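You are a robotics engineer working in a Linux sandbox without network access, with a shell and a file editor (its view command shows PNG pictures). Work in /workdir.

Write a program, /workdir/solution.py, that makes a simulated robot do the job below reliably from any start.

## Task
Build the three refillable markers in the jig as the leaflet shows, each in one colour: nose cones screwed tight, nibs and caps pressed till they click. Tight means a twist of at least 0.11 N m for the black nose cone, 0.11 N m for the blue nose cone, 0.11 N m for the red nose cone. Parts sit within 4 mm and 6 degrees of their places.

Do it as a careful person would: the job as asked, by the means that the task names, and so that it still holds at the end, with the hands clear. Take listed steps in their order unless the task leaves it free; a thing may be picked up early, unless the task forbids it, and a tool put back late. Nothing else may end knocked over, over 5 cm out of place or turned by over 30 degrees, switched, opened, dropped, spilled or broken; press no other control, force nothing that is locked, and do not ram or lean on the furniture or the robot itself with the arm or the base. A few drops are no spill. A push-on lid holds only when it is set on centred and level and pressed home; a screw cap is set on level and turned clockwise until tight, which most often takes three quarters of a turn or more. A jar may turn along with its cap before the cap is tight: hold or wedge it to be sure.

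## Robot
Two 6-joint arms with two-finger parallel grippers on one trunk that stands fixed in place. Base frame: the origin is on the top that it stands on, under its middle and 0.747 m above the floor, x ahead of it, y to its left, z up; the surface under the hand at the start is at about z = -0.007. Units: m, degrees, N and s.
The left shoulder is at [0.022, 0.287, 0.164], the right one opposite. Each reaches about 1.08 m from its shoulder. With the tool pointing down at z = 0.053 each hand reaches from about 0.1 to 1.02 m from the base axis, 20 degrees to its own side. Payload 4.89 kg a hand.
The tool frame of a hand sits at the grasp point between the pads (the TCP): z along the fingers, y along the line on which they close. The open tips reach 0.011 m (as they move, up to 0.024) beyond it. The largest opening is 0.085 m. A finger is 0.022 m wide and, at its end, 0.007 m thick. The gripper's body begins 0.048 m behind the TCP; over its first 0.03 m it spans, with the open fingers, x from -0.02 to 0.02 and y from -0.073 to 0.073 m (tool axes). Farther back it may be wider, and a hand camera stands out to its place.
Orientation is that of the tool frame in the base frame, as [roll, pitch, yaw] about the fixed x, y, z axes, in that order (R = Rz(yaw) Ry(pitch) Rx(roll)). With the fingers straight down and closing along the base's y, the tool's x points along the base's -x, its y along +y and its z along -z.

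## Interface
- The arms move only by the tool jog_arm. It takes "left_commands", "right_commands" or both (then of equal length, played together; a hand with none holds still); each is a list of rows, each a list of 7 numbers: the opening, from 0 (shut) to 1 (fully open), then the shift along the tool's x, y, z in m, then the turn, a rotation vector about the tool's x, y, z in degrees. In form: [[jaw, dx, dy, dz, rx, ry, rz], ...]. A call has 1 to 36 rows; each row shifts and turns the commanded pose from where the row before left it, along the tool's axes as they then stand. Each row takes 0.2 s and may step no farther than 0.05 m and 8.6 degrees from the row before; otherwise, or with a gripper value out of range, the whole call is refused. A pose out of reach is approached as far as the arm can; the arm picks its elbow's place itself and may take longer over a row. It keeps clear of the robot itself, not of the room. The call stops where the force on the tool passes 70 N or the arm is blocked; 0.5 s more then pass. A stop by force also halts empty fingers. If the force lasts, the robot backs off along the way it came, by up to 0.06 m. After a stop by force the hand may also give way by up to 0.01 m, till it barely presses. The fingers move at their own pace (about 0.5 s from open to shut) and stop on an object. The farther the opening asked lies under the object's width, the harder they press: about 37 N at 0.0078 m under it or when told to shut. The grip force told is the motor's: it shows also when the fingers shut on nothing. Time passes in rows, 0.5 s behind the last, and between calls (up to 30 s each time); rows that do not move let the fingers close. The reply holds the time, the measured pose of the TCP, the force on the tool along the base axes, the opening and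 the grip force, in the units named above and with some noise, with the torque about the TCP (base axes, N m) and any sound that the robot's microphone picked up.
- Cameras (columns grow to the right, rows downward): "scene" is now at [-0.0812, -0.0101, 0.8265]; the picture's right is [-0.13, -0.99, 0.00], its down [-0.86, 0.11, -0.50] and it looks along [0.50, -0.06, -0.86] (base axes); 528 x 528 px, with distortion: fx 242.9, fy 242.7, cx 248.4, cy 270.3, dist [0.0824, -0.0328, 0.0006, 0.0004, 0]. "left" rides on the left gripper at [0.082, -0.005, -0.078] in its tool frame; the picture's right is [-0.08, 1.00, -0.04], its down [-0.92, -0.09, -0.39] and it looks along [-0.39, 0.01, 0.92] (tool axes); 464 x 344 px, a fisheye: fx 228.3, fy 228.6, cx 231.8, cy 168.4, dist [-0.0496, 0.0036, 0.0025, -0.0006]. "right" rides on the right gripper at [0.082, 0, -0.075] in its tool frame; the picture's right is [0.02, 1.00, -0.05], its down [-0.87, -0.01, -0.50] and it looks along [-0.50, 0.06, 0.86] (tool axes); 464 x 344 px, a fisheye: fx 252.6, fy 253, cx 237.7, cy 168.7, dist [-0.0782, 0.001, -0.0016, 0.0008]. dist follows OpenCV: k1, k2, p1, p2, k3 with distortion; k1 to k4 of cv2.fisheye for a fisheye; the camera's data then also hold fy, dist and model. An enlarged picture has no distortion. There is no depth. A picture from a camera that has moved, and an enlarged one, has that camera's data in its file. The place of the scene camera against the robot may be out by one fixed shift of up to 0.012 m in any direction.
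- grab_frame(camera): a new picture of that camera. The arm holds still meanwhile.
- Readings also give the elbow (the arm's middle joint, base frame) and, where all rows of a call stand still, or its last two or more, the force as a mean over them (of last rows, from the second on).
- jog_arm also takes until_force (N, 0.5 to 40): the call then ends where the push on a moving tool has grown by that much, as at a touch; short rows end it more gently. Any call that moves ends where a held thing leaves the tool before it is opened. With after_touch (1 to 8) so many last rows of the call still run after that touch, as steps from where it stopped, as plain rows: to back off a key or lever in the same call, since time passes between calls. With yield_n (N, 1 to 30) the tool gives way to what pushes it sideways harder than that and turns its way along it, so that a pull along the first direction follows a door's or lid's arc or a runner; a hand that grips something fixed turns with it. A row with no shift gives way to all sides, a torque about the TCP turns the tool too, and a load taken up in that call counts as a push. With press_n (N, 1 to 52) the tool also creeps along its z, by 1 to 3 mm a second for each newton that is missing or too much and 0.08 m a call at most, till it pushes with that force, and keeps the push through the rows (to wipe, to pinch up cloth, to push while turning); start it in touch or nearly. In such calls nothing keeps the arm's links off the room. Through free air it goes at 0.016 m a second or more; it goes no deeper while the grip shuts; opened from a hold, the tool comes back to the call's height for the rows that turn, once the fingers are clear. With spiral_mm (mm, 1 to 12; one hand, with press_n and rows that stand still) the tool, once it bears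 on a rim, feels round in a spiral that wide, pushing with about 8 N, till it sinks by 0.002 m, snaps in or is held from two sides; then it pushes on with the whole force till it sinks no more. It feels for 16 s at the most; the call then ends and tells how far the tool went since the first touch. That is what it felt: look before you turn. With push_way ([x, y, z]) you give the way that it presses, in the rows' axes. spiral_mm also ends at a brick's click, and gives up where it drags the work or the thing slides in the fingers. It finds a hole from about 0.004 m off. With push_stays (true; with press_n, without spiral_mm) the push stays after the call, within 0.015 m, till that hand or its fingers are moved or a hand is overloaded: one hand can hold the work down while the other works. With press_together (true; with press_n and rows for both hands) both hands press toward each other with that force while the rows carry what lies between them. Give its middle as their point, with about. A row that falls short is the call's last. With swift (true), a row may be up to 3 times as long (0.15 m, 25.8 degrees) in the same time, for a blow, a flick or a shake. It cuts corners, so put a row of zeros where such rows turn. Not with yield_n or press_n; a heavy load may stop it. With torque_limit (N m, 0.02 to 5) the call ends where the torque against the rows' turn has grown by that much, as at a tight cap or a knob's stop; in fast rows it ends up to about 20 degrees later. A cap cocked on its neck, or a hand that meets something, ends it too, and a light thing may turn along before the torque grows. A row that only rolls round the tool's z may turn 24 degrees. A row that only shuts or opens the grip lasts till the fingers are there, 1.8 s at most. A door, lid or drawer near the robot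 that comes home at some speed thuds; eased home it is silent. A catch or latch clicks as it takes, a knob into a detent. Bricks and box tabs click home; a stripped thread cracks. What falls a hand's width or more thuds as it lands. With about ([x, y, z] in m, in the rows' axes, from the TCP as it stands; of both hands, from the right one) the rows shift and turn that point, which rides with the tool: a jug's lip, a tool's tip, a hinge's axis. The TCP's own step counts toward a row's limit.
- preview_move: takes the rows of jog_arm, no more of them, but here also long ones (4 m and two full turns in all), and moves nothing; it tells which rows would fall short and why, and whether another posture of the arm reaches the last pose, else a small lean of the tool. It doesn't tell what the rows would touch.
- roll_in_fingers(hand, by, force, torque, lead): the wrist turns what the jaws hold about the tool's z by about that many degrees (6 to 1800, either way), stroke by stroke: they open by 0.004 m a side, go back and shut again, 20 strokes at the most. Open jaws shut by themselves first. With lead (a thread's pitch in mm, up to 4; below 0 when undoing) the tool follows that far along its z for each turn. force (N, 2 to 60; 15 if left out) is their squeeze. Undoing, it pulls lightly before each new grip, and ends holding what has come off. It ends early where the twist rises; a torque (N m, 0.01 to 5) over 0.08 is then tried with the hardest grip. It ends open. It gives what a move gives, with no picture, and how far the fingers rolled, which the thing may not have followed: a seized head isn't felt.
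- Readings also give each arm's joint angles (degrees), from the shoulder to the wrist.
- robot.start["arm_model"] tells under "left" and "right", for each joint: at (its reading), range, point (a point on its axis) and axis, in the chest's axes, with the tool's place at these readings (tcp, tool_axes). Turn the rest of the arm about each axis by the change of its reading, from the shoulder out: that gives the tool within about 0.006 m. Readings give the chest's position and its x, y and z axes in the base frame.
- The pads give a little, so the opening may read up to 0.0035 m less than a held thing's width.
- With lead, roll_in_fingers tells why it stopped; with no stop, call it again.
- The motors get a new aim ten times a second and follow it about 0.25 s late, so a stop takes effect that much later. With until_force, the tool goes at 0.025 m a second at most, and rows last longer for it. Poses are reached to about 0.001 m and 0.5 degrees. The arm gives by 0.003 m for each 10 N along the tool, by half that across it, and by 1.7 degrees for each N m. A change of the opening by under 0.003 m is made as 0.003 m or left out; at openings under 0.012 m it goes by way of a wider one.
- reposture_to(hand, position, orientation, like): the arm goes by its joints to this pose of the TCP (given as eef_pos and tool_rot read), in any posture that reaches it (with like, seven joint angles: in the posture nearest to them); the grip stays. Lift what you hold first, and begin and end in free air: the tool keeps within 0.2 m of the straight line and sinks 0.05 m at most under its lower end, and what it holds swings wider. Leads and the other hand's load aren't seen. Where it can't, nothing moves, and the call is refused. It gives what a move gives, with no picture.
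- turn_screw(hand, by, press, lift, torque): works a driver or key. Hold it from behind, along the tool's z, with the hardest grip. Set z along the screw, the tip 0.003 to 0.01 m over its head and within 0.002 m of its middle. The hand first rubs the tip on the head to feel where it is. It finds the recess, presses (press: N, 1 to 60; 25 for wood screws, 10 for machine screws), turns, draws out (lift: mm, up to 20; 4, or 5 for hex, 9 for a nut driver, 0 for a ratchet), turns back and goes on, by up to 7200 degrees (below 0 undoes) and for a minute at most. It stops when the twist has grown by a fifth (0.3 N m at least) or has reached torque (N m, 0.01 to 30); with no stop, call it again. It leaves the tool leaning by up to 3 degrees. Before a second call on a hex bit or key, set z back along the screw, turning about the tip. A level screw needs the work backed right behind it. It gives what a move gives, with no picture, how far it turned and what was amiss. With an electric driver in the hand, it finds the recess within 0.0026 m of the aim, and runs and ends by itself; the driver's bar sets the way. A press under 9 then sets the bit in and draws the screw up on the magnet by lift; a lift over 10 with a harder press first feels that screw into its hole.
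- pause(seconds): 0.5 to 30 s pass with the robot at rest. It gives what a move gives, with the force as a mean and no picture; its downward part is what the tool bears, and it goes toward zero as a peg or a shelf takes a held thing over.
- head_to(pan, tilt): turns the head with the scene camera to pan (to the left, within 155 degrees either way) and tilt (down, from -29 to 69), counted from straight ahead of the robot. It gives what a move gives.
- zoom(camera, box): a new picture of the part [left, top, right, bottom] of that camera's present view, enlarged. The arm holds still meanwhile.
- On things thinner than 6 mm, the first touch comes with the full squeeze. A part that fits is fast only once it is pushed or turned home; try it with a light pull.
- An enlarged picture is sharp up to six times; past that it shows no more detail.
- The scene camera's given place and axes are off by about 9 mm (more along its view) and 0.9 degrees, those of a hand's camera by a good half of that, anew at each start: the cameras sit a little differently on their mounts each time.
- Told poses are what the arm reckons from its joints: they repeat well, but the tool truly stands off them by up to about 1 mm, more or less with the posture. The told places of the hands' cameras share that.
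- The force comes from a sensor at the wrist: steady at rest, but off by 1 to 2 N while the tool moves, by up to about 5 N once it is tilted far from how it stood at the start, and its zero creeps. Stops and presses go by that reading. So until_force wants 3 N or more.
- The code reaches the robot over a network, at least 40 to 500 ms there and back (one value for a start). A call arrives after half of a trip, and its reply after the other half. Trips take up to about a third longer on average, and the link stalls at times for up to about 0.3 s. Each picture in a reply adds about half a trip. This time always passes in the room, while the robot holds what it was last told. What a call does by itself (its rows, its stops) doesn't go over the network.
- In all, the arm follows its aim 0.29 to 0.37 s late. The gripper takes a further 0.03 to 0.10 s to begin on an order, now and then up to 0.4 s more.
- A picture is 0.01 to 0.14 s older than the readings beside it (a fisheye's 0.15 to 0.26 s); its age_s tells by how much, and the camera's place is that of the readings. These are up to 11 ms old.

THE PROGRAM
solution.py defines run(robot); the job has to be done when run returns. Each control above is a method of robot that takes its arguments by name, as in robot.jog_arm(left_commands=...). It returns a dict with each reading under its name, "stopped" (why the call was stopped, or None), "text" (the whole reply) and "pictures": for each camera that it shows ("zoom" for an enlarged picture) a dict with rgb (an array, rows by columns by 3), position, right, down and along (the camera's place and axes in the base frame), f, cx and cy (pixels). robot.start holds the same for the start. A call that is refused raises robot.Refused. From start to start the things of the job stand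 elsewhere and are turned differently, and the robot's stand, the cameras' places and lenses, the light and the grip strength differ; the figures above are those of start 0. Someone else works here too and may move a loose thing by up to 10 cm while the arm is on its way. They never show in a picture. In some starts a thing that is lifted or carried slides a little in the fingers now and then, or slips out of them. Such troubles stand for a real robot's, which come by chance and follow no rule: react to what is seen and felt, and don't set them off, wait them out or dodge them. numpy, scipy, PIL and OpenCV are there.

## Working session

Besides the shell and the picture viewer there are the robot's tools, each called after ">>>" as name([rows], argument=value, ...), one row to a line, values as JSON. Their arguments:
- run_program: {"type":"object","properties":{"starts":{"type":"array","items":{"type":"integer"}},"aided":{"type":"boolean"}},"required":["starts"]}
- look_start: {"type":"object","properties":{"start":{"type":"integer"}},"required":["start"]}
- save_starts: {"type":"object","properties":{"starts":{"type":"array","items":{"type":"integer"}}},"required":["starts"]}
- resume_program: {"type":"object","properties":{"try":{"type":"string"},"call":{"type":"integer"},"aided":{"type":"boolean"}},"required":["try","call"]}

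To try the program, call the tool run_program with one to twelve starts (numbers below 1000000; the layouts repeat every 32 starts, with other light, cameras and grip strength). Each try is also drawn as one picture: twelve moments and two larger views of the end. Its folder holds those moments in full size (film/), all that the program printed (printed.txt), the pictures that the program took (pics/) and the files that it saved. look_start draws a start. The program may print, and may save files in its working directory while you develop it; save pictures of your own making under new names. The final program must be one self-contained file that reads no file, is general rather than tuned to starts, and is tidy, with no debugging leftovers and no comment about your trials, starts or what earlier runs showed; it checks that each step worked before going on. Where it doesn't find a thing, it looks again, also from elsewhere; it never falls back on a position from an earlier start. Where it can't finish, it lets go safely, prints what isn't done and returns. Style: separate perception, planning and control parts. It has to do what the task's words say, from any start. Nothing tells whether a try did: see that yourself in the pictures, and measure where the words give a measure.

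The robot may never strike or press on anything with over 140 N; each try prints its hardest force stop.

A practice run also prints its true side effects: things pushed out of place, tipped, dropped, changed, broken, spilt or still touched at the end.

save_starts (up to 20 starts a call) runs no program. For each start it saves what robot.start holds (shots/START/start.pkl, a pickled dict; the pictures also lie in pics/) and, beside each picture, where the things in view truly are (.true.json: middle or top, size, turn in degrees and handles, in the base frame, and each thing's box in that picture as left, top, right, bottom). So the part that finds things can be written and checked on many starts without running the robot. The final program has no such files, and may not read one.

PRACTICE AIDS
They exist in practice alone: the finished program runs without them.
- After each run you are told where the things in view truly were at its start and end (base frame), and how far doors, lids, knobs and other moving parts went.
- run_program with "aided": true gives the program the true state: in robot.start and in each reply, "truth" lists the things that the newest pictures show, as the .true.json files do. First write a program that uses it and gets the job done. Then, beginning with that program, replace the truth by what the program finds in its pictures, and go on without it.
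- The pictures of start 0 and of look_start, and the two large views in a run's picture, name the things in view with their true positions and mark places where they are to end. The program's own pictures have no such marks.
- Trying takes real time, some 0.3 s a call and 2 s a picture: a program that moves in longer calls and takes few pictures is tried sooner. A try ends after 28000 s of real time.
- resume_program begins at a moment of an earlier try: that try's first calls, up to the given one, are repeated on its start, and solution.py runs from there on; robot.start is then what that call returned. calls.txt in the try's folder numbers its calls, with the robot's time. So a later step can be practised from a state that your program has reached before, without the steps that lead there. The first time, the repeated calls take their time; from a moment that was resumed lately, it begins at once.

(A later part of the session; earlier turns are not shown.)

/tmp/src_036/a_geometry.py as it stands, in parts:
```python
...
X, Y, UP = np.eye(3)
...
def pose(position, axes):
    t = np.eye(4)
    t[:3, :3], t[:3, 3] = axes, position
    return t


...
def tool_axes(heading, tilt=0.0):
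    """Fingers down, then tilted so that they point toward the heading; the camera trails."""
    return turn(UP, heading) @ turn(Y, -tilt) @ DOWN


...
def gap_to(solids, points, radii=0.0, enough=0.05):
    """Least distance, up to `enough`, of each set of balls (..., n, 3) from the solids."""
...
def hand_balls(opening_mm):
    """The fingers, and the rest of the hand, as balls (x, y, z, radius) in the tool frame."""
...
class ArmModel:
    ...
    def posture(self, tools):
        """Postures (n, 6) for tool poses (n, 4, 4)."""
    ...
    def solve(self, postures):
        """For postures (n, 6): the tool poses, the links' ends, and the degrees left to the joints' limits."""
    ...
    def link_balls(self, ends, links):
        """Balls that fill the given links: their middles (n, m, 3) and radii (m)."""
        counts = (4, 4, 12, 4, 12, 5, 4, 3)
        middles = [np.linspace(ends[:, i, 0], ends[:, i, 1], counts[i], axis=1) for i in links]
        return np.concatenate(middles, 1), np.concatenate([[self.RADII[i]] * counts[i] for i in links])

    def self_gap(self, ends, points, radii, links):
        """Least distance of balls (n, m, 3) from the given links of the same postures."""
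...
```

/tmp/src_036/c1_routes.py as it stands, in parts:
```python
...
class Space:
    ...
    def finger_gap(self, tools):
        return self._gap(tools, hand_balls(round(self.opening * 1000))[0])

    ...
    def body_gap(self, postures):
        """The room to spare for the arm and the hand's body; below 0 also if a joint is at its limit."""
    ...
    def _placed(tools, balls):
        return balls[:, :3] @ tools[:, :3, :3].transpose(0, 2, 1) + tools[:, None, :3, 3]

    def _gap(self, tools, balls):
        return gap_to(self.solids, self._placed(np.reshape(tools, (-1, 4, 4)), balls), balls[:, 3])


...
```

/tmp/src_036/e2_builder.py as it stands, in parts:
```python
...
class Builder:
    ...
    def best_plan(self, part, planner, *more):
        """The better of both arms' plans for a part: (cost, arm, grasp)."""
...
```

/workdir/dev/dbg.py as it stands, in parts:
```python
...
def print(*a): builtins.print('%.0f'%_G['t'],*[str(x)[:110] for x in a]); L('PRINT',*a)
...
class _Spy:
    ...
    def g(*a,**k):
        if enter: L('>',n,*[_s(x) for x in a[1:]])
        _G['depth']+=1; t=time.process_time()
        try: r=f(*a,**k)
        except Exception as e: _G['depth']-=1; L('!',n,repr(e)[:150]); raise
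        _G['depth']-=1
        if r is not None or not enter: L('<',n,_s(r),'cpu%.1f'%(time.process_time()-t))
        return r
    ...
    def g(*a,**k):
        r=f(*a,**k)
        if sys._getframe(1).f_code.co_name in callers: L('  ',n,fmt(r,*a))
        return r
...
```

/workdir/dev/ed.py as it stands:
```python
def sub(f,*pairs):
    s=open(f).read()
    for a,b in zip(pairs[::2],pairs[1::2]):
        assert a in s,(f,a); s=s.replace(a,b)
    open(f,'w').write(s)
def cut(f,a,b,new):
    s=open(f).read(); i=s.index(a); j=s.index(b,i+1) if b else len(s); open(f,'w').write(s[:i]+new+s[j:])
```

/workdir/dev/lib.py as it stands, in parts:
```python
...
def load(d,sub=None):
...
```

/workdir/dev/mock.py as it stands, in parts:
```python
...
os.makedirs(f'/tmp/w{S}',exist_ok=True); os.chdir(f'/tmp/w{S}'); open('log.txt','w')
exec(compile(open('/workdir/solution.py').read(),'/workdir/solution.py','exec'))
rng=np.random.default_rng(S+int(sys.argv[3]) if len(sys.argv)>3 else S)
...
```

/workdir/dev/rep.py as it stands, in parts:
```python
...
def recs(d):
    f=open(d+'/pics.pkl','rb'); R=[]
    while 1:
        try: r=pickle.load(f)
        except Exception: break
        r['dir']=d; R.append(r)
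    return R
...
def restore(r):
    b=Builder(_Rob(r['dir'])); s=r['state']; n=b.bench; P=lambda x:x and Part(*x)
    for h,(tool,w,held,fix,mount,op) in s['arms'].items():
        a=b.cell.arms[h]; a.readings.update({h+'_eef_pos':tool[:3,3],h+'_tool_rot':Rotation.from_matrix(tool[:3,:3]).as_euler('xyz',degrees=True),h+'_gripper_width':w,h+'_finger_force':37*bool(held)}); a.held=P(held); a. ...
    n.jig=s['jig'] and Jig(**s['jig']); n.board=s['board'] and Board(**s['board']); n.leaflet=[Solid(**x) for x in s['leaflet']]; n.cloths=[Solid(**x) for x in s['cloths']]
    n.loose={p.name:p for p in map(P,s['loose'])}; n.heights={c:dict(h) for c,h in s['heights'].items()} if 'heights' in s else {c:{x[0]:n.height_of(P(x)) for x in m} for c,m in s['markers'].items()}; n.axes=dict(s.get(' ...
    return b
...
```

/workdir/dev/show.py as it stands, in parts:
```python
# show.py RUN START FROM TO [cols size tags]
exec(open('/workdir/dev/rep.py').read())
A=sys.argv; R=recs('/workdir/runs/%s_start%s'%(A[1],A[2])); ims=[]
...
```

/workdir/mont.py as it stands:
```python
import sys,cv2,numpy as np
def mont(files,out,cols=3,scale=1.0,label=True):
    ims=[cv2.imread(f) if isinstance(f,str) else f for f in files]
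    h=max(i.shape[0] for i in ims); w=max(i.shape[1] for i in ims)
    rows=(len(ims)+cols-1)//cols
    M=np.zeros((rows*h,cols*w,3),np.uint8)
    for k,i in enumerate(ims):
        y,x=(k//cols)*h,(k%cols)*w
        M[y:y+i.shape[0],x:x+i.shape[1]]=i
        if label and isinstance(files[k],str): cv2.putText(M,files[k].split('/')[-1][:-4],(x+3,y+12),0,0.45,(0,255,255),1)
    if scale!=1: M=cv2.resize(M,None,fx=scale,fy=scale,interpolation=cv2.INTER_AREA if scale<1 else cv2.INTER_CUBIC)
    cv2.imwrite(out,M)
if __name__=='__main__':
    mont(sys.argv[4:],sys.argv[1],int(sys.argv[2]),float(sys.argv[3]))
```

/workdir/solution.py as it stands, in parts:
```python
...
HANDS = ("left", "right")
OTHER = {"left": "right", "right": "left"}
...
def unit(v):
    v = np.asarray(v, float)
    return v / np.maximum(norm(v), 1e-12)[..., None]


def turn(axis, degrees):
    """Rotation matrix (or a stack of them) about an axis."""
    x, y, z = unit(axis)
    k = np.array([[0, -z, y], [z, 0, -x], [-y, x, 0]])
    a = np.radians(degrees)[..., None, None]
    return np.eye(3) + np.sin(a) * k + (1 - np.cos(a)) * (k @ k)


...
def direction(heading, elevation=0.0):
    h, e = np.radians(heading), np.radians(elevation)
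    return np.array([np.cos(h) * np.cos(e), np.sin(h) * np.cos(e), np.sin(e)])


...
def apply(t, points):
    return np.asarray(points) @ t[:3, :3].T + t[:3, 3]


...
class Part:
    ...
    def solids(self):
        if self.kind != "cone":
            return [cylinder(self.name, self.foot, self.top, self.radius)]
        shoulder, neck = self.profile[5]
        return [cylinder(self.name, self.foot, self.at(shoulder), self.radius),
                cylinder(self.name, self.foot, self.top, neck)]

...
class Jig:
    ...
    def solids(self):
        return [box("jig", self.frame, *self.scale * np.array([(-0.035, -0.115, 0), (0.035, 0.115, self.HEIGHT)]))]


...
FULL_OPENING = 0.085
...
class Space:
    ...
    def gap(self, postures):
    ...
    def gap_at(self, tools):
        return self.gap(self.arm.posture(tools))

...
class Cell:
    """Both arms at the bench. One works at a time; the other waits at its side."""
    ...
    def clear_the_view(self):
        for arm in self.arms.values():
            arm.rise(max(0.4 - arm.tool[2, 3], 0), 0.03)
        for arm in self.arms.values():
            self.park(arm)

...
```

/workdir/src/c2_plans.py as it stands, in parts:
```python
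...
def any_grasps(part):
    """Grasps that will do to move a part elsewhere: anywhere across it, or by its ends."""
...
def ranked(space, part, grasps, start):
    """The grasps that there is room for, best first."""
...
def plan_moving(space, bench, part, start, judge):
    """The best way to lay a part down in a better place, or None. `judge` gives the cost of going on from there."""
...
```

View /workdir/runs/036_start63/film.png

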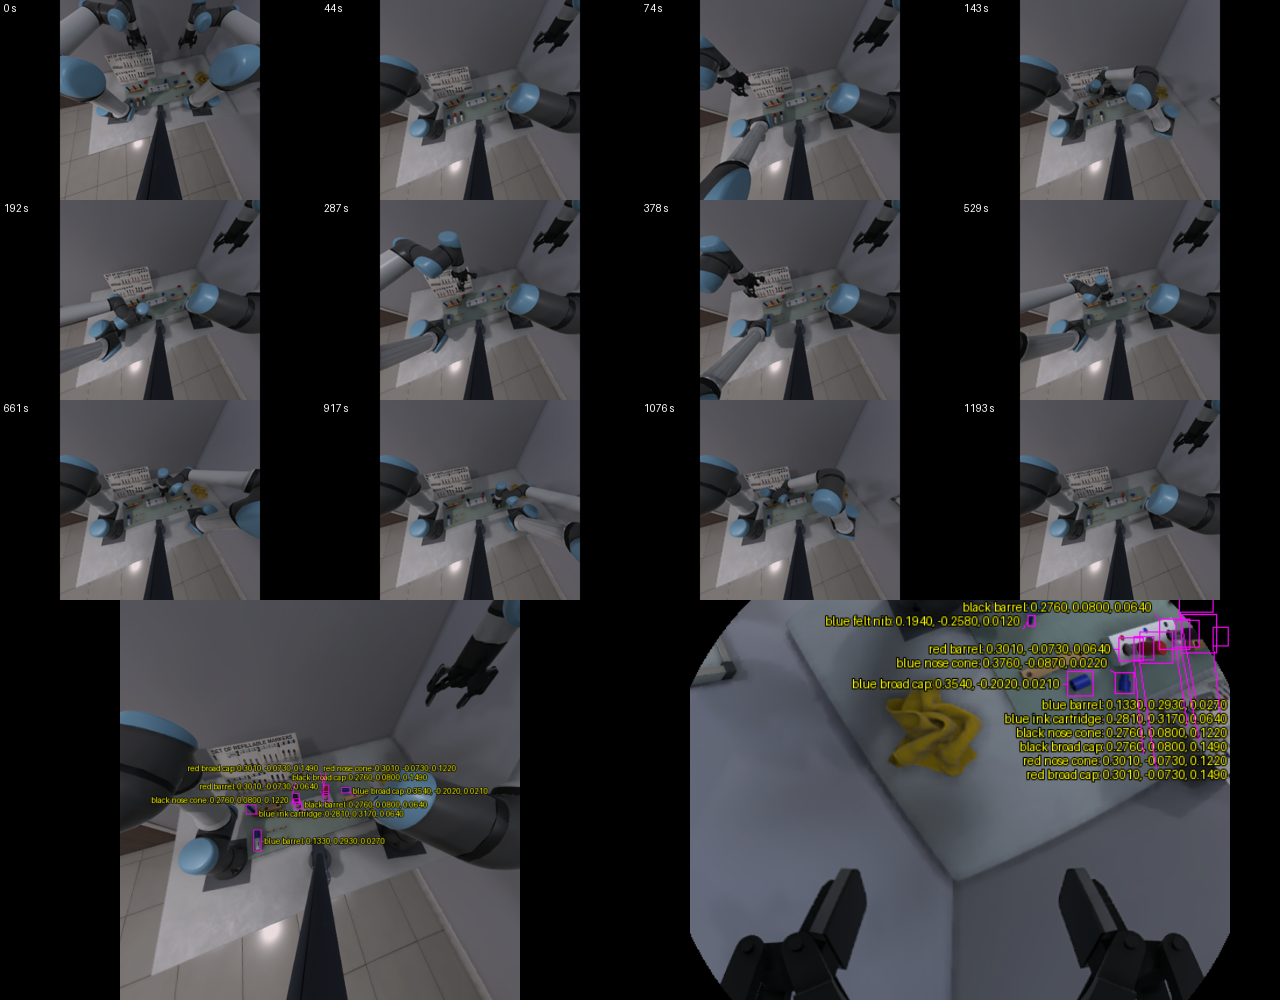

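```bash
cd /workdir && sed -n '408,558p' src/a_geometry.py; cat src/c1_routes.py
```

```text
              capsule("camera", *apply(tool, [(0.06, 0, -0.118), (0.086, 0, -0.104)]), 0.026)]
    for s in (1, -1):
        solids += [box("finger", tool, (-w, s * h, tip - 0.04), (w, s * (h + 0.0075), tip)),
                   box("finger", tool, (-0.009, s * h, tip - 0.045), (0.009, s * (h + 0.0135), tip - 0.006))]
        for a, b, wide in ((inner, outer, 0.0135), (outer, elbow, 0.0135), (inner, (0.013, -0.08), 0.0195),
                           (elbow, (0.03, -0.088), 0.008)):
            a, b = np.array([0, s * a[0], a[1]]), np.array([0, s * b[0], b[1]])
            along = unit(b - a)
            frame = tool @ pose(a, np.column_stack([X, np.cross(along, X), along]))
            solids.append(box("finger", frame, (-wide, -0.007, -0.007), (wide, 0.007, norm(b - a) + 0.007)))
    return solids


POST = [cylinder("post", (0, 0, -0.02), (0, 0, 0.09), 0.056),
        box("post", np.eye(4), (-0.13, -0.028, 0.075), (0.075, 0.028, 0.12)),
        capsule("post", (-0.005, 0, 0.1), (-0.14, 0, 0.8), 0.03),
        capsule("post", (-0.15, 0, 0.85), (-0.11, 0, 0.85), 0.08)]


class ArmModel:
    """Kinematics of one arm. A posture is the TCP's place with the wrist's pitch, swing and roll."""
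    SWING_RANGE = (-52.0, 72.0)  # from the hand lying beside the forearm to the wrist nearly straight

    def __init__(self, model, chest):
        point, axis = np.array(model["point"]), np.array(model["axis"])
        side = axis[1]
        in_plane = lambda v: norm(v - (v @ side) * side)
        self.base = point[0] + chest
        self.upper, self.fore = in_plane(point[3] - point[1]), in_plane(point[4] - point[3])
        self.shoulder_offset, self.fore_offset, self.offset = (point[[1, 3, 5]] - point[0]) @ side
        self.link = abs((point[6] - point[5]) @ axis[5])
        self.hand = abs((np.array(model["tcp"]) - point[5]) @ axis[6])
        self.range = np.array(model["range"])[[0, 1, 3, 4, 6]] + [6, -6]

    def posture(self, tools):
        """Postures (n, 6) for tool poses (n, 4, 4)."""
        tools = np.reshape(tools, (-1, 4, 4))
        wrist = tools[:, :3, 3] - self.hand * tools[:, :3, 2] - self.base
        heading = np.arctan2(wrist[:, 1], wrist[:, 0]) - np.arcsin(np.clip(self.offset / norm(wrist[:, :2]), -1, 1))
        back = turn(UP, -np.degrees(heading))
        m = back @ tools[:, :3, :3] @ DOWN
        ahead = np.sum(back[:, 0] * (tools[:, :3, 3] - self.base), 1) > 0  # else the swing counts as out of range
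        swing = np.where(ahead, -np.arcsin(np.clip(m[:, 1, 2], -1, 1)), np.pi / 2)
        angles = [np.arctan2(m[:, 0, 2], m[:, 2, 2]), swing, np.arctan2(m[:, 1, 0], m[:, 1, 1])]
        return np.column_stack([tools[:, :3, 3], *np.degrees(angles)])

    def solve(self, postures):
        """For postures (n, 6): the tool poses, the links' ends, and the degrees left to the joints' limits."""
        postures = np.reshape(postures, (-1, 6))
        place, (pitch, swing, roll) = postures[:, :3] - self.base, postures[:, 3:].T
        pitched = turn(Y, pitch)
        swung = pitched @ turn(X, swing)
        hand = pitched[:, :, 0] * self.link - swung[:, :, 2] * self.hand + Y * self.offset
        ahead = np.sqrt(np.maximum(norm(place[:, :2]) ** 2 - hand[:, 1] ** 2, 0))
        heading = np.degrees(np.arctan2(place[:, 1], place[:, 0]) - np.arctan2(hand[:, 1], ahead))
        r, z = ahead - hand[:, 0], place[:, 2] - hand[:, 2]
        bend = np.arccos(np.clip((r * r + z * z - self.upper ** 2 - self.fore ** 2) / (2 * self.upper * self.fore), -1, 1))
        lean = np.arctan2(r, z) - np.arctan2(self.fore * np.sin(bend), self.upper + self.fore * np.cos(bend))
        joints = np.column_stack([heading, np.degrees(lean), np.degrees(bend), np.degrees(lean + bend) - pitch, roll])
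        slack = np.minimum(joints - self.range[:, 0], self.range[:, 1] - joints).min(1)
        outward = swing * np.sign(self.offset)
        slack = np.minimum.reduce([slack, outward - self.SWING_RANGE[0], self.SWING_RANGE[1] - outward,
                                   np.degrees(bend) - 20])
        slack[np.minimum(ahead, r + self.link * pitched[:, 0, 0]) < 0.06] = -90
        frame = turn(UP, heading)
        out, side = frame[:, :, 0], frame[:, :, 1]
        tools = np.tile(np.eye(4), (len(postures), 1, 1))
        tools[:, :3, :3], tools[:, :3, 3] = frame @ swung @ turn(UP, roll) @ DOWN, postures[:, :3]
        base = np.broadcast_to(self.base, out.shape)
        elbow = base + self.upper * (out * np.sin(lean)[:, None] + UP * np.cos(lean)[:, None])
        wrist = base + out * r[:, None] + UP * z[:, None]
        link, along = (frame @ pitched)[:, :, 0], tools[:, :3, 2]
        second = wrist + side * self.offset
        third = second + link * self.link
        inward = side * np.sign(self.offset)
        upper, fore = side * self.shoulder_offset, side * self.fore_offset
        ends = [(base - UP * 0.16, base + UP * 0.02), (base, base + upper + inward * 0.02),
                (base + upper, elbow + upper), (elbow + upper + inward * 0.02, elbow + inward * 0.015),
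                (elbow + fore, wrist + fore + unit(wrist - elbow) * 0.03), (wrist - inward * 0.025, second),
                (second - link * 0.025, third), (third - along * 0.025, third + along * 0.06)]
        return tools, np.array(ends).transpose(2, 0, 1, 3), slack

    RADII = (0.068, 0.068, 0.054, 0.065, 0.044, 0.046, 0.046, 0.046)

    def foot_solids(self):
        """The arm's foot, and the guard around it that the robot lets no hand into."""
        foot = pose((*self.base[:2], 0), np.eye(3))
        return [box("arm's foot", foot, (-0.101, -0.101, -0.03), (0.101, 0.101, 0.002)),
                cylinder("arm's foot", foot[:3, 3], foot[:3, 3] + UP * 0.02, 0.078),
                cylinder("arm's foot", foot[:3, 3], foot[:3, 3] + UP * 0.07, 0.063),
                capsule("guard", foot[:3, 3] + UP * 0.06, foot[:3, 3] + UP * 0.061, 0.107)]

    def link_solids(self, tool):
        ends = self.solve(self.posture(tool))[1][0]
        return [capsule("arm", a, b, radius) for (a, b), radius in zip(ends, self.RADII)]

    def link_balls(self, ends, links):
        """Balls that fill the given links: their middles (n, m, 3) and radii (m)."""
        counts = (4, 4, 12, 4, 12, 5, 4, 3)
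        middles = [np.linspace(ends[:, i, 0], ends[:, i, 1], counts[i], axis=1) for i in links]
        return np.concatenate(middles, 1), np.concatenate([[self.RADII[i]] * counts[i] for i in links])

    def self_gap(self, ends, points, radii, links):
        """Least distance of balls (n, m, 3) from the given links of the same postures."""
        gaps = []
        for i in links:
            a, d = ends[:, i, :1], ends[:, i, 1:] - ends[:, i, :1]
            share = np.clip(np.sum((points - a) * d, -1) / np.sum(d * d, -1), 0, 1)
            gaps.append((norm(points - a - share[..., None] * d) - radii).min(1) - self.RADII[i])
        return np.min(gaps, 0)


class Bench:
    """What is known of the things on the table. Room that has not been looked at yet counts as taken."""

    def __init__(self, arms):
        self.stand = POST + [solid for arm in arms for solid in arm.foot_solids()]
        self.unseen = [box("unseen", np.eye(4), (-2, -2, -1), (2, 2, 0.07))]
        self.leaflet = [box("leaflet", np.eye(4), (0.3, -2, -1), (2, 2, 0.29))]
        self.cloths = []
        self.cloth_give = 0.0  # how deep the hand may brush into cloth
        self.jig = self.board = None
        self.loose = {}  # the parts that are neither held nor built in, by name
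        self.heights = {colour: {} for colour in COLOURS}  # of each kind of part that a marker has, as in STEPS
        self.axes = {colour: UP for colour in COLOURS}  # a marker may lean a little in its hole

    def in_marker(self, kind, colour, height):
        """The part in line with its marker, with its foot at a height as in STEPS."""
        scale, axis = self.jig.scale, self.axes[colour]
        return Part(kind, colour, scale, self.jig.floor(colour) + axis * height * scale / 1000, axis)

    def height_of(self, part):
        return (part.foot - self.jig.floor(part.colour))[2] * 1000 / self.jig.scale

    def marker(self, colour):
        return [self.in_marker(kind, colour, height) for kind, height in self.heights[colour].items()]

    def parts(self):
        return [*self.loose.values(), *(part for colour in COLOURS for part in self.marker(colour))]

    def solids(self, without=()):
        solids = self.stand + self.unseen + self.leaflet + solids_of(self.parts())
        solids += [replace(cloth, skin=-self.cloth_give) for cloth in self.cloths]
        if self.board is not None:
            solids += self.board.bounds() + self.board.racks() + self.jig.solids()
        return [solid for solid in solids if solid.name not in without]

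    def hiders(self, parts=()):
        """What may hide these parts from a camera."""
        under = ["jig"] * any(part.kind == "dot" for part in parts)
        return self.solids(["unseen", "guard", "table", "board", "wall", "cloth", *under, *(part.name for part in parts)])


# ======================================================================================
# Planning
# ======================================================================================

POSTURE_METRIC = np.array([1, 1, 1, 0.004, 0.004, 0.002])  # metres that the hand sweeps for each unit
TRAVEL_GAP = 0.015
RANDOM = np.random.default_rng(1)


@dataclass
class Space:
    """The room that one arm has, with its fingers at one opening, maybe holding a part (tool frame)."""
    arm: ArmModel
    solids: list
    opening: float
    held: Part = None
    whim: float = 0.0  # grows with each failed attempt: plans vary more, and make do with less room

    def finger_gap(self, tools):
        return self._gap(tools, hand_balls(round(self.opening * 1000))[0])

    def held_gap(self, tools):
        points = self.held.surface()
        return self._gap(tools, np.column_stack([points, np.zeros(len(points))]))

    def body_gap(self, postures):
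        """The room to spare for the arm and the hand's body; below 0 also if a joint is at its limit."""
        tools, ends, slack = self.arm.solve(postures)
        gap = np.where(slack < 0, -1.0, 1.0)
        fine = slack >= 0
        if fine.any():
            tools, ends = tools[fine], ends[fine]
            body = hand_balls(round(self.opening * 1000))[1]
            hand = np.vstack([body[-11:], [(0, 0, 0, 0.03 + self.opening / 2), (0, 0, -0.06, 0.07)]])
            wrist, wrist_radii = self.arm.link_balls(ends, (5, 6, 7))
            things = [solid for solid in self.solids if solid.name != "guard"]
            gap[fine] = np.minimum.reduce([
                self._gap(tools, body) - 0.002,
                gap_to(self.solids, wrist, wrist_radii) - 0.008,
                gap_to(things, *self.arm.link_balls(ends, (1,))) - 0.004,
                gap_to(things, *self.arm.link_balls(ends, (2, 3, 4))) - 0.008,
                self.arm.self_gap(ends, self._placed(tools, hand), hand[:, 3], (0, 3, 4)) - 0.01,
                self.arm.self_gap(ends, self._placed(tools, hand), hand[:, 3], (1, 2)) - 0.016,
                self.arm.self_gap(ends, wrist, wrist_radii, (0, 1, 2)) - 0.005])
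        return gap

    def gap(self, postures):
        gap = self.body_gap(postures)
        if (gap >= 0).any():
            tools = self.arm.solve(postures)[0]
            gap = np.minimum(gap, self.finger_gap(tools))
            if self.held is not None:
                gap = np.minimum(gap, self.held_gap(tools))
        return gap

    def gap_at(self, tools):
        return self.gap(self.arm.posture(tools))

    @staticmethod
    def _placed(tools, balls):
        return balls[:, :3] @ tools[:, :3, :3].transpose(0, 2, 1) + tools[:, None, :3, 3]

    def _gap(self, tools, balls):
        return gap_to(self.solids, self._placed(np.reshape(tools, (-1, 4, 4)), balls), balls[:, 3])


def posture_distance(a, b):
    return norm((a - b) * POSTURE_METRIC)


def find_route(space, start, goal):
    """Postures that lead from one tool pose to another without touching anything, or None."""
    start, goal = space.arm.posture([start, goal])
    end_gaps = space.gap([start, goal])
    if end_gaps[1] < -0.001:
        return None

    def free(a, b, wanted=TRAVEL_GAP):
        path = np.linspace(a, b, int(posture_distance(a, b) / 0.012) + 2)
        needed = np.full(len(path), wanted)
        for end, gap in zip((start, goal), end_gaps):
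            away = posture_distance(path, end)
            eased = min(gap, gap / 2) - 0.001 + 0.1 * away if gap > -0.5 else np.where(away < 0.08, -2, wanted)
            needed = np.minimum(needed, eased)
        return all((space.gap(path[i::4]) >= needed[i::4]).all() for i in (1, 3, 2, 0) if i < len(path))

    def raised(posture, height):
        return np.r_[posture[:2], max(posture[2], height), posture[3:]]

    for height in (0, 0.12, 0.17, 0.22, 0.28, 0.36):
        route = [start, raised(start, height), raised(goal, height), goal]
        if all(free(route[i], route[i + 1]) for i in (1, 0, 2)):
            return route
    for wanted in (TRAVEL_GAP, TRAVEL_GAP / 3):
        route = grow_trees(start, goal, lambda a, b: free(a, b, wanted))
        if route:
            return route
    return None


def grow_trees(start, goal, free):
    """Two random trees of postures grow toward each other; the route found is then cut short."""
    low = np.minimum(start, goal) - [0.12, 0.15, 0.02, 30, 30, 40]
    high = np.maximum(start, goal) + [0.15, 0.15, 0.2, 30, 30, 40]
    trees = [[[start]], [[goal]]]
    for attempt in range(300):
        tree, other = trees[attempt % 2], trees[1 - attempt % 2]
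        aim = RANDOM.uniform(low, high)
        branch = min(tree, key=lambda b: posture_distance(b[-1], aim))
        share = min(1, RANDOM.uniform(0.03, 0.25) / posture_distance(branch[-1], aim))
        new = branch[-1] + share * (aim - branch[-1])
        if not free(branch[-1], new):
            continue
        tree.append(branch + [new])
        twig = min(other, key=lambda b: posture_distance(b[-1], new))
        if free(new, twig[-1]):
            route = (tree[-1] + twig[::-1])[::-1 if attempt % 2 else 1]
            short = [0]
            while short[-1] < len(route) - 1:
                at = short[-1]
                short.append(next(i for i in range(len(route) - 1, at, -1) if i == at + 1 or free(route[at], route[i])))
            return [route[i] for i in short]
    return None
```

```bash
cd /workdir && export OMP_NUM_THREADS=1 && cat dev/lib.py | head -20; cat > /tmp/t42.py <<'EOF'
exec(open('/workdir/dev/rep.py').read())
import time
r=[r for r in recs('/workdir/runs/036_start63') if r['n']==int(sys.argv[1])][0]
b=restore(r); part=b.bench.loose['blue barrel']; print(part.centre,part.axis)
for h,arm in b.cell.arms.items():
    print(h,arm.model.base,arm.model.offset,arm.model.shoulder_offset,arm.model.range.tolist())
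    space=b.cell.space(arm,[part.name]); start=arm.model.posture(pose(part.centre+UP*.1,tool_axes(0)))[0]
    G=any_grasps(part); tools=np.array([g.tool for g in G]); P=arm.model.posture(tools); T,ends,slack=arm.model.solve(P)
    print(len(G),'slack ok',(slack>0).sum(),'finger ok',(space.finger_gap(tools)>0).sum(),'body',np.sort(space.body_gap(P))[-10:].round(3))
    sp=replace(space,opening=.035)
    body = hand_balls(35)[1]; hand = np.vstack([body[-11:], [(0, 0, 0, 0.03 + .035 / 2), (0, 0, -0.06, 0.07)]]); wrist, wr = arm.model.link_balls(ends, (5, 6, 7)); things=[s for s in sp.solids if s.name!='guard']
    M=np.array([sp._gap(T,body)-.002,gap_to(sp.solids,wrist,wr)-.008,gap_to(things,*arm.model.link_balls(ends,(1,)))-.004,gap_to(things,*arm.model.link_balls(ends,(2,3,4)))-.008,arm.model.self_gap(ends,sp._placed(T,hand),hand[:,3],(0,3,4))-.01,arm.model.self_gap(ends,sp._placed(T,hand),hand[:,3],(1,2))-.016,arm.model.self_gap(ends,wrist,wr,(0,1,2))-.005]).T
    ok=np.flatnonzero(slack>0)
    for i in ok[np.argsort(-M[ok].min(1))][:8]: print(P[i].round(3),round(slack[i],1),M[i].round(3))
    R=ranked(space,part,G,start); print('ranked',len(R))
    t=time.time(); g=plan_moving(space,b.bench,part,start,lambda laid:b.best_plan(laid,plan_building)[0]); print(g and g.cost,time.time()-t)
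EOF
timeout 500 python3 /tmp/t42.py 50
```

```text
import glob,sys,pickle,json,time,os
sys.path.insert(0,'/workdir')
for _f in sorted(glob.glob('/workdir/src/*.py')): exec(compile(open(_f).read(),_f,'exec'))
from mont import mont
np.set_printoptions(precision=4,suppress=True,linewidth=200)
def pic_of(l,blockers=None):
    d=l['pic']; car={'scene':np.eye(4),'left':l['L'],'right':l['R']}[l['cam']]
    bl=blockers if blockers is not None else ([] if l['cam']=='scene' else [x for x in hand_solids(car,l.get('w',0.085)) if x.name!='camera'])
    return Picture(cv2.GaussianBlur(d['rgb'].astype(np.float32),(0,0),0.7),frame_of(d),d['f'],np.array([d['cx'],d['cy']]),l['aim'],car,bl)
def bgr(p,g=0.7): return (255*(np.clip(p.rgb[:,:,::-1],0,255)/255)**g).astype(np.uint8).copy()
def draw(im,p,part,col=(0,255,0),solids=()):
    pts=outline(part,p)[0]; ok=p.shows(pts+unit(p.place-part.centre)*0.002,solids)
    for u,o in zip(p.project(pts),ok): cv2.circle(im,tuple(int(round(x*16)) for x in np.clip(u,-1e4,1e4)),12,col if o else (255,0,255),-1,cv2.LINE_AA,4)
    return im
KN={'barrel':'barrel','cartridge':'ink cartridge','cone':'nose cone','nib':'felt nib','cap':'broad cap'}
def load(d,sub=None):
    D=pickle.load(open(d+'/log.pkl','rb')); L=D['log']; o=dict(name=d,log=L,start=D['start'],truth={},jigs={},fix={},sg={})
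    for l in L: o['truth'].update(l['truth'])
    dots=find_dots(pic_of(L[0]),0.04); j0=Jig.under([x.foot for x in dots],[x.colour for x in dots]); o['j0']=j0
    for h in HANDS:Traceback (most recent call last):
  File "/tmp/t42.py", line 3, in <module>
    r=[r for r in recs('/workdir/runs/036_start63') if r['n']==int(sys.argv[1])][0]
                                                       ~^^^^^
KeyError: 'n'
```

```bash
cd /workdir && export OMP_NUM_THREADS=1 && sed -i "s/if r\['n'\]==/if r.get('n')==/" /tmp/t42.py && timeout 500 python3 /tmp/t42.py 50
```

```text
[0.1324 0.2929 0.0268] [-0.9874 -0.1585 -0.0004]
left [0.06   0.4199 0.1639] -0.13398545999999997 -0.13797095999999998 [[-164.0, 164.0], [-89.0, 106.0], [8.0, 158.0], [-60.0, 267.0], [-169.0, 169.0]]
1380 slack ok 222 finger ok 120 body [-0.01  -0.01  -0.01  -0.01  -0.009 -0.009 -0.009 -0.007 -0.007 -0.007]
[   0.191    0.298    0.046   27.106    5.089 -163.112] 5.9 [-0.007  0.039  0.022  0.042  0.053  0.024  0.073]
[   0.19     0.298    0.045   27.105    5.094 -163.123] 5.9 [-0.007  0.039  0.022  0.042  0.053  0.024  0.073]
[   0.19     0.298    0.045   27.104    5.098 -163.13 ] 5.9 [-0.007  0.038  0.022  0.042  0.053  0.024  0.072]
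[ 0.152  0.292  0.044 46.195  1.651 15.154] 10.7 [-0.009  0.005  0.022  0.042  0.032 -0.003  0.092]
[ 0.152  0.292  0.044 46.195  1.651 15.154] 10.7 [-0.009  0.005  0.022  0.042  0.032 -0.003  0.092]
[ 0.152  0.292  0.044 46.195  1.651 15.154] 10.7 [-0.009  0.005  0.022  0.042  0.032 -0.003  0.092]
[   0.161    0.294    0.045   15.456    6.902 -157.805] 1.0 [-0.01   0.042  0.022  0.042  0.031 -0.002  0.032]
[   0.161    0.294    0.044   15.454    6.907 -157.825] 1.0 [-0.01   0.042  0.022  0.042  0.03  -0.002  0.031]
ranked 0
None 0.2852766513824463
right [ 0.06   -0.4201  0.1639] 0.13403124999999996 0.13802928 [[-164.0, 164.0], [-89.0, 106.0], [8.0, 158.0], [-60.0, 267.0], [-169.0, 169.0]]
1380 slack ok 1380 finger ok 18 body [-0.019 -0.019 -0.019 -0.019 -0.019 -0.019 -0.019 -0.019 -0.019 -0.019]
[  0.137   0.29    0.045 -19.785 -19.618 110.294] 32.4 [-0.01   0.036  0.022  0.036  0.045  0.381  0.271]
[  0.137   0.29    0.045 -19.785 -19.618 -69.706] 32.4 [-0.01   0.036  0.022  0.036  0.045  0.381  0.271]
[  0.136   0.29    0.045 -19.782 -19.621 -69.716] 32.4 [-0.01   0.036  0.022  0.036  0.045  0.381  0.271]
[  0.136   0.29    0.045 -19.782 -19.621 110.284] 32.4 [-0.01   0.036  0.022  0.036  0.045  0.381  0.271]
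[  0.153   0.292   0.045 -22.805 -29.661 -69.971] 22.3 [-0.01   0.033  0.022  0.022  0.036  0.372  0.274]
[  0.153   0.292   0.045 -22.805 -29.661 -69.971] 22.3 [-0.01   0.033  0.022  0.022  0.036  0.372  0.274]
[  0.153   0.292   0.045 -22.805 -29.661 -69.971] 22.3 [-0.01   0.033  0.022  0.022  0.036  0.372  0.274]
[  0.153   0.292   0.045 -22.805 -29.661 110.029] 22.3 [-0.01   0.033  0.022  0.022  0.036  0.372  0.274]
ranked 0
None 0.30980992317199707
```

```bash
cd /workdir && grep -E "leant|out of reach|blocked" runs/03[0-5]_*/log.txt | sed -E 's/ +/ /g' | cut -c1-420 | head -20; ls runs | tail -40 | tr '\n' ' '; cat src/d_control.py
```

```text
runs/031_start10/log.txt: 134.7 #65 jog l 15 {'until_force': 4} [0.3433, -0.1628, 0.0764] 8.6 F [-2.7, 1.3, -0.2] M -0.06 w 0.0249 38.2 the left forearm leant on something, up to 14 N stopped in row 13 (left hand): the force on the tool changed by as much as was asked; the commanded pose now lies on the row's lin
runs/031_start10/log.txt: 136.1 #66 jog l 2 [0.3433, -0.163, 0.0768] 8.6 F [-2.4, 1.2, 0.0] M -0.06 w 0.036 0.1 the left forearm leant on something, up to 6 N
runs/031_start10/log.txt: 138.2 #67 jog l 7 [0.3434, -0.1622, 0.1428] 8.6 F [-2.1, 1.9, -0.2] M -0.23 w 0.036 0.0 the left forearm leant on something, up to 5 N
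runs/031_start6/log.txt: 276.9 #114 jog r 24 [0.3058, 0.0309, 0.1379] 7.7 F [-2.7, 1.1, 2.5] M 0.0 w 0.0253 38.4 the right wrist leant on something, up to 13 N
runs/031_start6/log.txt: 279.1 #117 jog r 5 [0.3128, 0.0694, 0.1144] 8.1 F [-2.6, 0.7, 2.7] M -0.04 w 0.0253 37.5 the right wrist leant on something, up to 11 N
runs/031_start6/log.txt: 280.3 #118 jog r 2 [0.3139, 0.0702, 0.108] 8.1 F [-2.6, 0.7, 3.4] M -0.04 w 0.0253 37.9 the right wrist leant on something, up to 6 N
runs/031_start6/log.txt: 286.2 #120 jog r 20 {'until_force': 4} [0.3135, 0.0695, 0.0794] 7.5 F [-3.3, 0.3, 2.7] M -0.08 w 0.0253 37.8 the right wrist leant on something, up to 9 N
runs/032_start10/log.txt:1297.0 #596 jog r 15 [0.1859, -0.4529, 0.0703] 147.4 F [0.0, 0.0, -0.3] M 0.0 w 0.022 0.0 right hand out of reach, approached as far as the arm can: row 13 (row 13: the arm would meet the robot's body; short by 0.004 m a
runs/032_start10/log.txt:1298.0 #598 jog r 2 [0.1859, -0.453, 0.0704] 147.4 F [-0.1, 0.2, -0.8] M 0.0 w 0.022 0.1 right hand out of reach, approached as far as the arm can: row 1 (row 1: the arm would meet the robot's body; short by 0.01 m and 
runs/032_start10/log.txt:1299.0 #599 jog r 2 [0.1858, -0.4529, 0.0704] 147.4 F [0.0, 0.4, -0.2] M 0.02 w 0.022 0.0 right hand out of reach, approached as far as the arm can: row 1 (row 1: the arm would meet the robot's body; short by 0.01 m and 
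runs/032_start10/log.txt:1299.9 #600 jog r 2 [0.1858, -0.4529, 0.0704] 147.4 F [0.1, 0.4, -0.3] M 0.03 w 0.022 0.1 right hand out of reach, approached as far as the arm can: row 1 (row 1: the arm would meet the robot's body; short by 0.01 m and 
runs/032_start10/log.txt:1304.0 #602 jog r 4 [0.1847, -0.4528, 0.0704] 147.2 F [-0.1, 0.6, -0.8] M 0.04 w 0.022 0.1 right hand out of reach, approached as far as the arm can: row 1 (row 1: the arm would meet the robot's body; short by 0.008 m and
runs/032_start10/log.txt:1366.0 #624 jog r 10 [0.1849, -0.4526, 0.0677] 149.4 F [-0.9, 0.1, -0.3] M -0.01 w 0.022 0.0 right hand out of reach, approached as far as the arm can: row 8 (row 8: the arm would meet the robot's body; short by 0.003 m and
runs/032_start10/log.txt:1367.2 #626 jog r 2 [0.1849, -0.4527, 0.0677] 149.5 F [-0.8, 0.2, -0.1] M 0.02 w 0.022 0.1 right hand out of reach, approached as far as the arm can: row 1 (row 1: the arm would meet the robot's body; short by 0.008 m and
runs/032_start10/log.txt:1368.2 #627 jog r 2 [0.1849, -0.4527, 0.0677] 149.5 F [-0.7, 0.0, -0.7] M -0.02 w 0.022 0.1 right hand out of reach, approached as far as the arm can: row 1 (row 1: the arm would meet the robot's body; short by 0.008 m and
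runs/032_start10/log.txt:1369.1 #628 jog r 2 [0.1849, -0.4527, 0.0677] 149.5 F [-0.5, 0.0, -0.2] M -0.01 w 0.022 0.1 right hand out of reach, approached as far as the arm can: row 1 (row 1: the arm would meet the robot's body; short by 0.008 m and
runs/032_start10/log.txt:1373.6 #630 jog r 4 [0.1848, -0.4529, 0.0539] 149.4 F [0.0, 0.9, -1.1] M 0.05 w 0.022 0.1 right hand out of reach, approached as far as the arm can: row 3 (row 3: the arm would meet the robot's body; short by 0.008 m and
runs/032_start10/log.txt:1394.6 #637 jog r 32 [0.186, -0.4516, 0.0655] -18.2 F [-0.5, -0.2, -0.2] M -0.05 w 0.0215 0.0 right hand out of reach, approached as far as the arm can: row 29 (row 29: the arm would meet the robot's body; short by 0.001 m a
runs/032_start10/log.txt:1420.1 #643 jog r 26 [0.1867, -0.4499, 0.0649] -18.5 F [-0.3, 0.1, -0.2] M -0.02 w 0.0171 0.0 right hand out of reach, approached as far as the arm can: row 23 (row 23: the arm would meet the robot's body; short by 0.001 m a
runs/032_start10/log.txt:1421.2 #645 jog r 2 [0.1868, -0.4499, 0.0649] -18.4 F [-0.8, 0.1, -0.2] M -0.02 w 0.0171 0.1 right hand out of reach, approached as far as the arm can: row 1 (row 1: the arm would meet the robot's body; short by 0.006 m and
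031_start8 031_start9 032_start1 032_start10 032_start12 032_start14 032_start15 032_start16 032_start17 032_start18 032_start19 032_start20 032_start21 032_start27 033_start10 034_start10 035_start0 035_start10 035_start15 035_start2 035_start23 035_start24 035_start25 035_start26 035_start28 035_start29 035_start30 035_start5 036_start33 036_start35 036_start36 036_start38 036_start39 036_start40 036_start41 036_start43 036_start44 036_start45 036_start46 036_start63 

# ======================================================================================
# Control
# ======================================================================================

ROWS_PER_CALL = 36
STILL = (0, 0, 0, 0, 0, 0)
GIVE = 0.00033  # metres that the arm gives for each newton


class Camera:
    """A camera with its place on its carrier (`mount`) and the correction found for that (`fix`)."""

    def __init__(self, robot, name, data, carrier):
        self.robot, self.name, self.data = robot, name, data
        self.told_mount = np.linalg.inv(carrier) @ frame_of(data)
        self.fix = np.eye(4)

    @property
    def mount(self):
        return self.fix @ self.told_mount

    def enlarge(self, carrier, point, radius, blockers):
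        """A picture of what lies within a radius of a point."""
        p = apply(np.linalg.inv(carrier @ self.mount), point)
        off = np.arctan2(norm(p[:2]), p[2])
        off = off if self.data["model"] == "fisheye" else np.tan(min(off, 1.3))
        middle = np.array([self.data["cx"], self.data["cy"]]) + self.data["f"] * off * unit(p[:2])
        size = np.array(self.data["rgb"].shape[1::-1])
        half = np.clip(self.data["f"] * np.arctan(radius / norm(p)), size[0] / 12, size[1] / 2 - 1)
        middle = np.clip(middle, half, size - half)
        corners = [int(v) for v in np.r_[middle - half, middle + half]]
        data = self.robot.zoom(camera=self.name, box=corners)["pictures"]["zoom"]
        rgb = cv2.GaussianBlur(data["rgb"].astype(np.float32), (0, 0), 0.7)
        picture = Picture(rgb, frame_of(data), data["f"], np.array([data["cx"], data["cy"]]), point, carrier, blockers)
        return picture.corrected(self.fix)


class Arm:
    """Moves one arm and its fingers. `readings` is shared with the other arm and kept up to date."""

    def __init__(self, robot, hand, readings):
        self.robot, self.hand, self.readings = robot, hand, readings
        self.model = ArmModel(readings["arm_model"][hand], np.array(readings["chest position"]))
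        self.camera = Camera(robot, hand, readings["pictures"][hand], self.tool)
        self.opening = min(self.width, FULL_OPENING)  # as asked of the fingers
        self.held = None  # the part in the fingers, in the tool frame
        self.clicks = 0  # heard while this arm moved

    @property
    def tool(self):
        axes = Rotation.from_euler("xyz", self.readings[f"{self.hand}_tool_rot"], degrees=True).as_matrix()
        return pose(self.readings[f"{self.hand}_eef_pos"], axes)

    @property
    def width(self):
        return self.readings[f"{self.hand}_gripper_width"]

    @property
    def force(self):
        return np.array(self.readings[f"{self.hand}_ft_force"])

    @property
    def posture(self):
        return self.model.posture(self.tool)[0]

    @property
    def squeezes(self):
        """Whether there is something between the fingers that stops them."""
        return self.width > self.opening + 0.001 and self.readings[f"{self.hand}_finger_force"] > 5

    def solids(self, tool=None):
        tool = self.tool if tool is None else tool
        return self.model.link_solids(tool) + hand_solids(tool, min(self.width, FULL_OPENING))

    def jog(self, steps, **options):
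        """Plays steps (shift and turn along the tool's axes); tells why they ended early, as the options ask."""
        rows = [[float(v) for v in (self.opening / FULL_OPENING, *step)] for step in steps]
        for first in range(0, len(rows), ROWS_PER_CALL):
            reply = self.robot.jog_arm(**{f"{self.hand}_commands": rows[first:first + ROWS_PER_CALL]}, **options)
            self.readings.update(reply)
            self.clicks += any(sound in str(reply.get("heard")) for sound in ("snap", "click"))
            stopped = reply["stopped"]
            if stopped and (not options or "left the tool" in stopped or "its limit" in stopped):
                raise Trouble(stopped)
            if stopped:
                return stopped
        return ""

    def follow(self, tools, share=1):
        moves = [np.linalg.inv(a) @ b for a, b in zip([self.tool, *tools], tools)]
        self.jog([share * np.r_[m[:3, 3], Rotation.from_matrix(m[:3, :3]).as_rotvec(degrees=True)] for m in moves])

    def travel(self, route):
        """Follows a route of postures as fast as the rows allow, easing into its end."""
        postures = [route[0]]
        for a, b in zip(route, route[1:]):
            fine = self.model.solve(np.linspace(a, b, 41))[0]
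            turned = Rotation.from_matrix(fine[:-1, :3, :3].transpose(0, 2, 1) @ fine[1:, :3, :3]).magnitude()
            count = int(np.ceil(max(norm((b - a)[:3]) / 0.035, 40 * np.degrees(turned.max()) / 7.5) - 1e-6))
            postures += list(np.linspace(a, b, count + 1)[1:]) + [b] * (count > 0)
        last = postures[max(len(postures) - 3, 0)]
        postures = postures[1:-2] + [last + share * (route[-1] - last) for share in (0.75, 1, 1, 1)]
        self.follow(list(self.model.solve(np.array(postures))[0]))

    def settle(self, tool):
        """Goes to a pose close by, and takes out the error with which it is reached; small steps overshoot."""
        for _ in range(3):
            shift, degrees = distance_between(self.tool, tool)
            if shift > 0.0006 or degrees > 0.6:
                self.follow([tool, tool], 1 if shift > 0.0018 or degrees > 1.5 else 0.6)

    def rise(self, height, step=0.01, **options):
        count = int(np.clip(np.ceil(abs(height) / step), 1, ROWS_PER_CALL))
        return self.jog([(*self.tool[2, :3] * height / count, 0, 0, 0)] * count, **options)

    def lower(self, depth, force, step=0.002):
        """Goes straight down; tells whether it met that force on the way."""
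        return depth > 0 and bool(self.rise(-depth, step, until_force=force))

    def bear_down(self, force, rows, **options):
        return self.jog([STILL] * rows, press_n=force, push_way=[-float(v) for v in self.tool[2, :3]], **options)

    def unload(self, free_force):
        """Rises just so far that the tool no longer presses; `free_force` is what it read in free air."""
        for _ in range(4):
            push = self.force[2] - free_force[2]
            if push > 2.5:
                self.jog([(*self.tool[2, :3] * push * GIVE, 0, 0, 0), STILL])

    def set_fingers(self, opening):
        self.opening = float(np.clip(opening, 0, FULL_OPENING))
        self.jog([STILL, STILL])


class Cell:
    """Both arms at the bench. One works at a time; the other waits at its side."""
    PARKS = {"left": pose((0.24, 0.78, 0.4), tool_axes(50)), "right": pose((0.36, -0.47, 0.5), tool_axes(-20))}

    def __init__(self, robot):
        readings = dict(robot.start)
        self.robot = robot
        self.arms = {hand: Arm(robot, hand, readings) for hand in HANDS}
        self.bench = Bench([arm.model for arm in self.arms.values()])
        self.whim = 0.0

    def parked(self, arm):
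        return distance_between(arm.tool, self.PARKS[arm.hand])[0] < 0.02

    def space(self, arm, without=(), other_parked=True):
        other = self.arms[OTHER[arm.hand]]
        solids = [replace(solid, skin=solid.skin + (0.02 if solid.name == "arm" else 0.04))
                  for solid in other.solids(self.PARKS[other.hand] if other_parked else None)]
        return Space(arm.model, self.bench.solids(without) + solids, min(arm.width, FULL_OPENING), arm.held, self.whim)

    def _move(self, arm, tool, opening):
        space = self.space(arm, other_parked=False)
        route = find_route(replace(space, opening=max(space.opening, opening)), arm.tool, tool)
        if route is None and opening < space.opening and arm.held is None:
            arm.set_fingers(opening)
            space = self.space(arm, other_parked=False)
        if route is not None:
            arm.opening = opening
        route = route or find_route(space, arm.tool, tool)
        if route is None:
            raise Trouble(f"no free way for the {arm.hand} arm")
        arm.travel(route)
        shift, degrees = distance_between(arm.tool, tool)
        if shift > 0.015 or degrees > 5:
            raise Trouble(f"the {arm.hand} hand did not get to its place")
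        if arm.opening != opening:
            arm.set_fingers(opening)

    def park(self, arm):
        if not self.parked(arm):
            self._move(arm, self.PARKS[arm.hand], FULL_OPENING)

    def go(self, arm, tool, opening=None):
        """Takes the tool to a pose, clear of everything known; empty fingers go to the opening on the way."""
        self.park(self.arms[OTHER[arm.hand]])
        self._move(arm, tool, arm.opening if opening is None else opening)

    def clear_the_view(self):
        for arm in self.arms.values():
            arm.rise(max(0.4 - arm.tool[2, 3], 0), 0.03)
        for arm in self.arms.values():
            self.park(arm)

    def blockers(self):
        return [solid for arm in self.arms.values() for solid in arm.solids() if solid.name != "camera"]

    def picture(self, arm, point, radius):
        return arm.camera.enlarge(arm.tool, point, radius, self.blockers())
```

```bash
cd /workdir && cat > dev/probe.py <<'EOF'

import pickle
def run(robot):
    cell=Cell(robot); cell.clear_the_view(); rng=np.random.default_rng(0); out=[]
    for hand,foot,N in (('left','left',220),('right','left',220),('right','right',220)):
        arm=cell.arms[hand]; base=cell.arms[foot].model.base
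        sp=cell.space(arm,['guard','unseen','leaflet'])
        other=cell.arms[OTHER[hand]]
        sp=replace(sp,solids=cell.bench.solids(['guard','unseen','leaflet'])+other.solids())
        n=0
        while n<N:
            op=float(rng.choice([0.02,0.04,0.06]))
            p=np.r_[base[:2],0]+direction(rng.uniform(-100,30) * (1 if foot=='left' else -1))*rng.uniform(0.10,0.19)+UP*rng.uniform(0.02,0.09)
            R=turn(direction(rng.uniform(0,360)),rng.uniform(0,45))@tool_axes(rng.uniform(0,360))
            T=pose(p,R); s=replace(sp,opening=op)
            g=s.gap_at([T])[0]
            if not 0<g<0.035: continue
            goal=arm.model.posture(T)[0]; away=goal+np.r_[unit((p-base)*[1,1,0])*0.1+X*0.03+UP*0.03,0,0,0]
            if s.gap(np.linspace(away,goal,12)).min()<0 or s.gap([away])[0]<0.03: continue
            mid=np.r_[0.45,base[1]*0.4,0.3,away[3:]]
            P=np.vstack([np.linspace(arm.posture,mid,9)[1:],np.linspace(mid,away,4)[1:],np.linspace(away,goal,7)[1:]])
            if s.gap(P).min()<0: continue
            tools=list(arm.model.solve(P)[0]); moves=[np.linalg.inv(a)@b for a,b in zip([arm.tool,*tools],tools)]
            rows=[[op/FULL_OPENING]+[float(v) for v in np.r_[m[:3,3],Rotation.from_matrix(m[:3,:3]).as_rotvec(degrees=True)]] for m in moves]
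            try: t=robot.preview_move(**{hand+'_commands':rows})['text']
            except robot.Refused as e: t='REFUSED '+str(e)
            out.append((hand,foot,op,T,g,len(rows),t)); n+=1
            if n%20==0: pickle.dump(out,open('probe.pkl','wb'))
    for o in out[::70]: print(o[0],o[1],o[-1][:300])
EOF
cat src/*.py dev/probe.py > solution.py; cat > /tmp/t43.py <<'EOF'
import pickle,os,time; os.chdir('/tmp')
exec(open('/workdir/solution.py').read().replace('cell.clear_the_view(); rng','[cell.arms[h].readings.update({h+"_eef_pos":Cell.PARKS[h][:3,3],h+"_tool_rot":Rotation.from_matrix(Cell.PARKS[h][:3,:3]).as_euler("xyz",degrees=True)}) for h in HANDS]; rng').replace(',220)',',10)'))
class R:
    Refused=KeyError; start=pickle.load(open('/workdir/shots/4/start.pkl','rb'))
    def preview_move(s,**k): return dict(text='ok')
t=time.time(); run(R()); print(time.time()-t)
EOF
OMP_NUM_THREADS=1 timeout 200 python3 /tmp/t43.py
```

```text
(no output)
```

```bash
cd /workdir && python3 - <<'EOF'
exec(open('dev/ed.py').read())
sub('dev/probe.py',"s.gap([away])[0]<0.03","s.gap([away])[0]<0.015","if not 0<g<0.035: continue","if g<0 or gap_to([x for x in cell.bench.stand if x.name=='guard'],apply(T,hand_balls(40)[1][:,:3]),hand_balls(40)[1][:,3])>0.015: continue",
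"n+=1\n","n+=1; DBG and print(hand,foot,n,flush=True)\n","import pickle\n","import pickle\nDBG=0\n")
EOF
cat src/*.py dev/probe.py | sed 's/^DBG=0/DBG=1/' > solution.py; OMP_NUM_THREADS=1 timeout 100 python3 /tmp/t43.py | tail -32 | tr '\n' ';'
```

```text
left left 1;left left 2;left left 3;left left 4;left left 5;left left 6;left left 7;left left 8;left left 9;left left 10;right left 1;right left 2;right left 3;right left 4;right left 5;right left 6;right left 7;right left 8;right left 9;right left 10;right right 1;right right 2;right right 3;right right 4;right right 5;right right 6;right right 7;right right 8;right right 9;right right 10;left left ok;5.73859167098999;
```

```bash
cd /workdir && cat src/*.py dev/probe.py > solution.py
```

```text
(no output)
```

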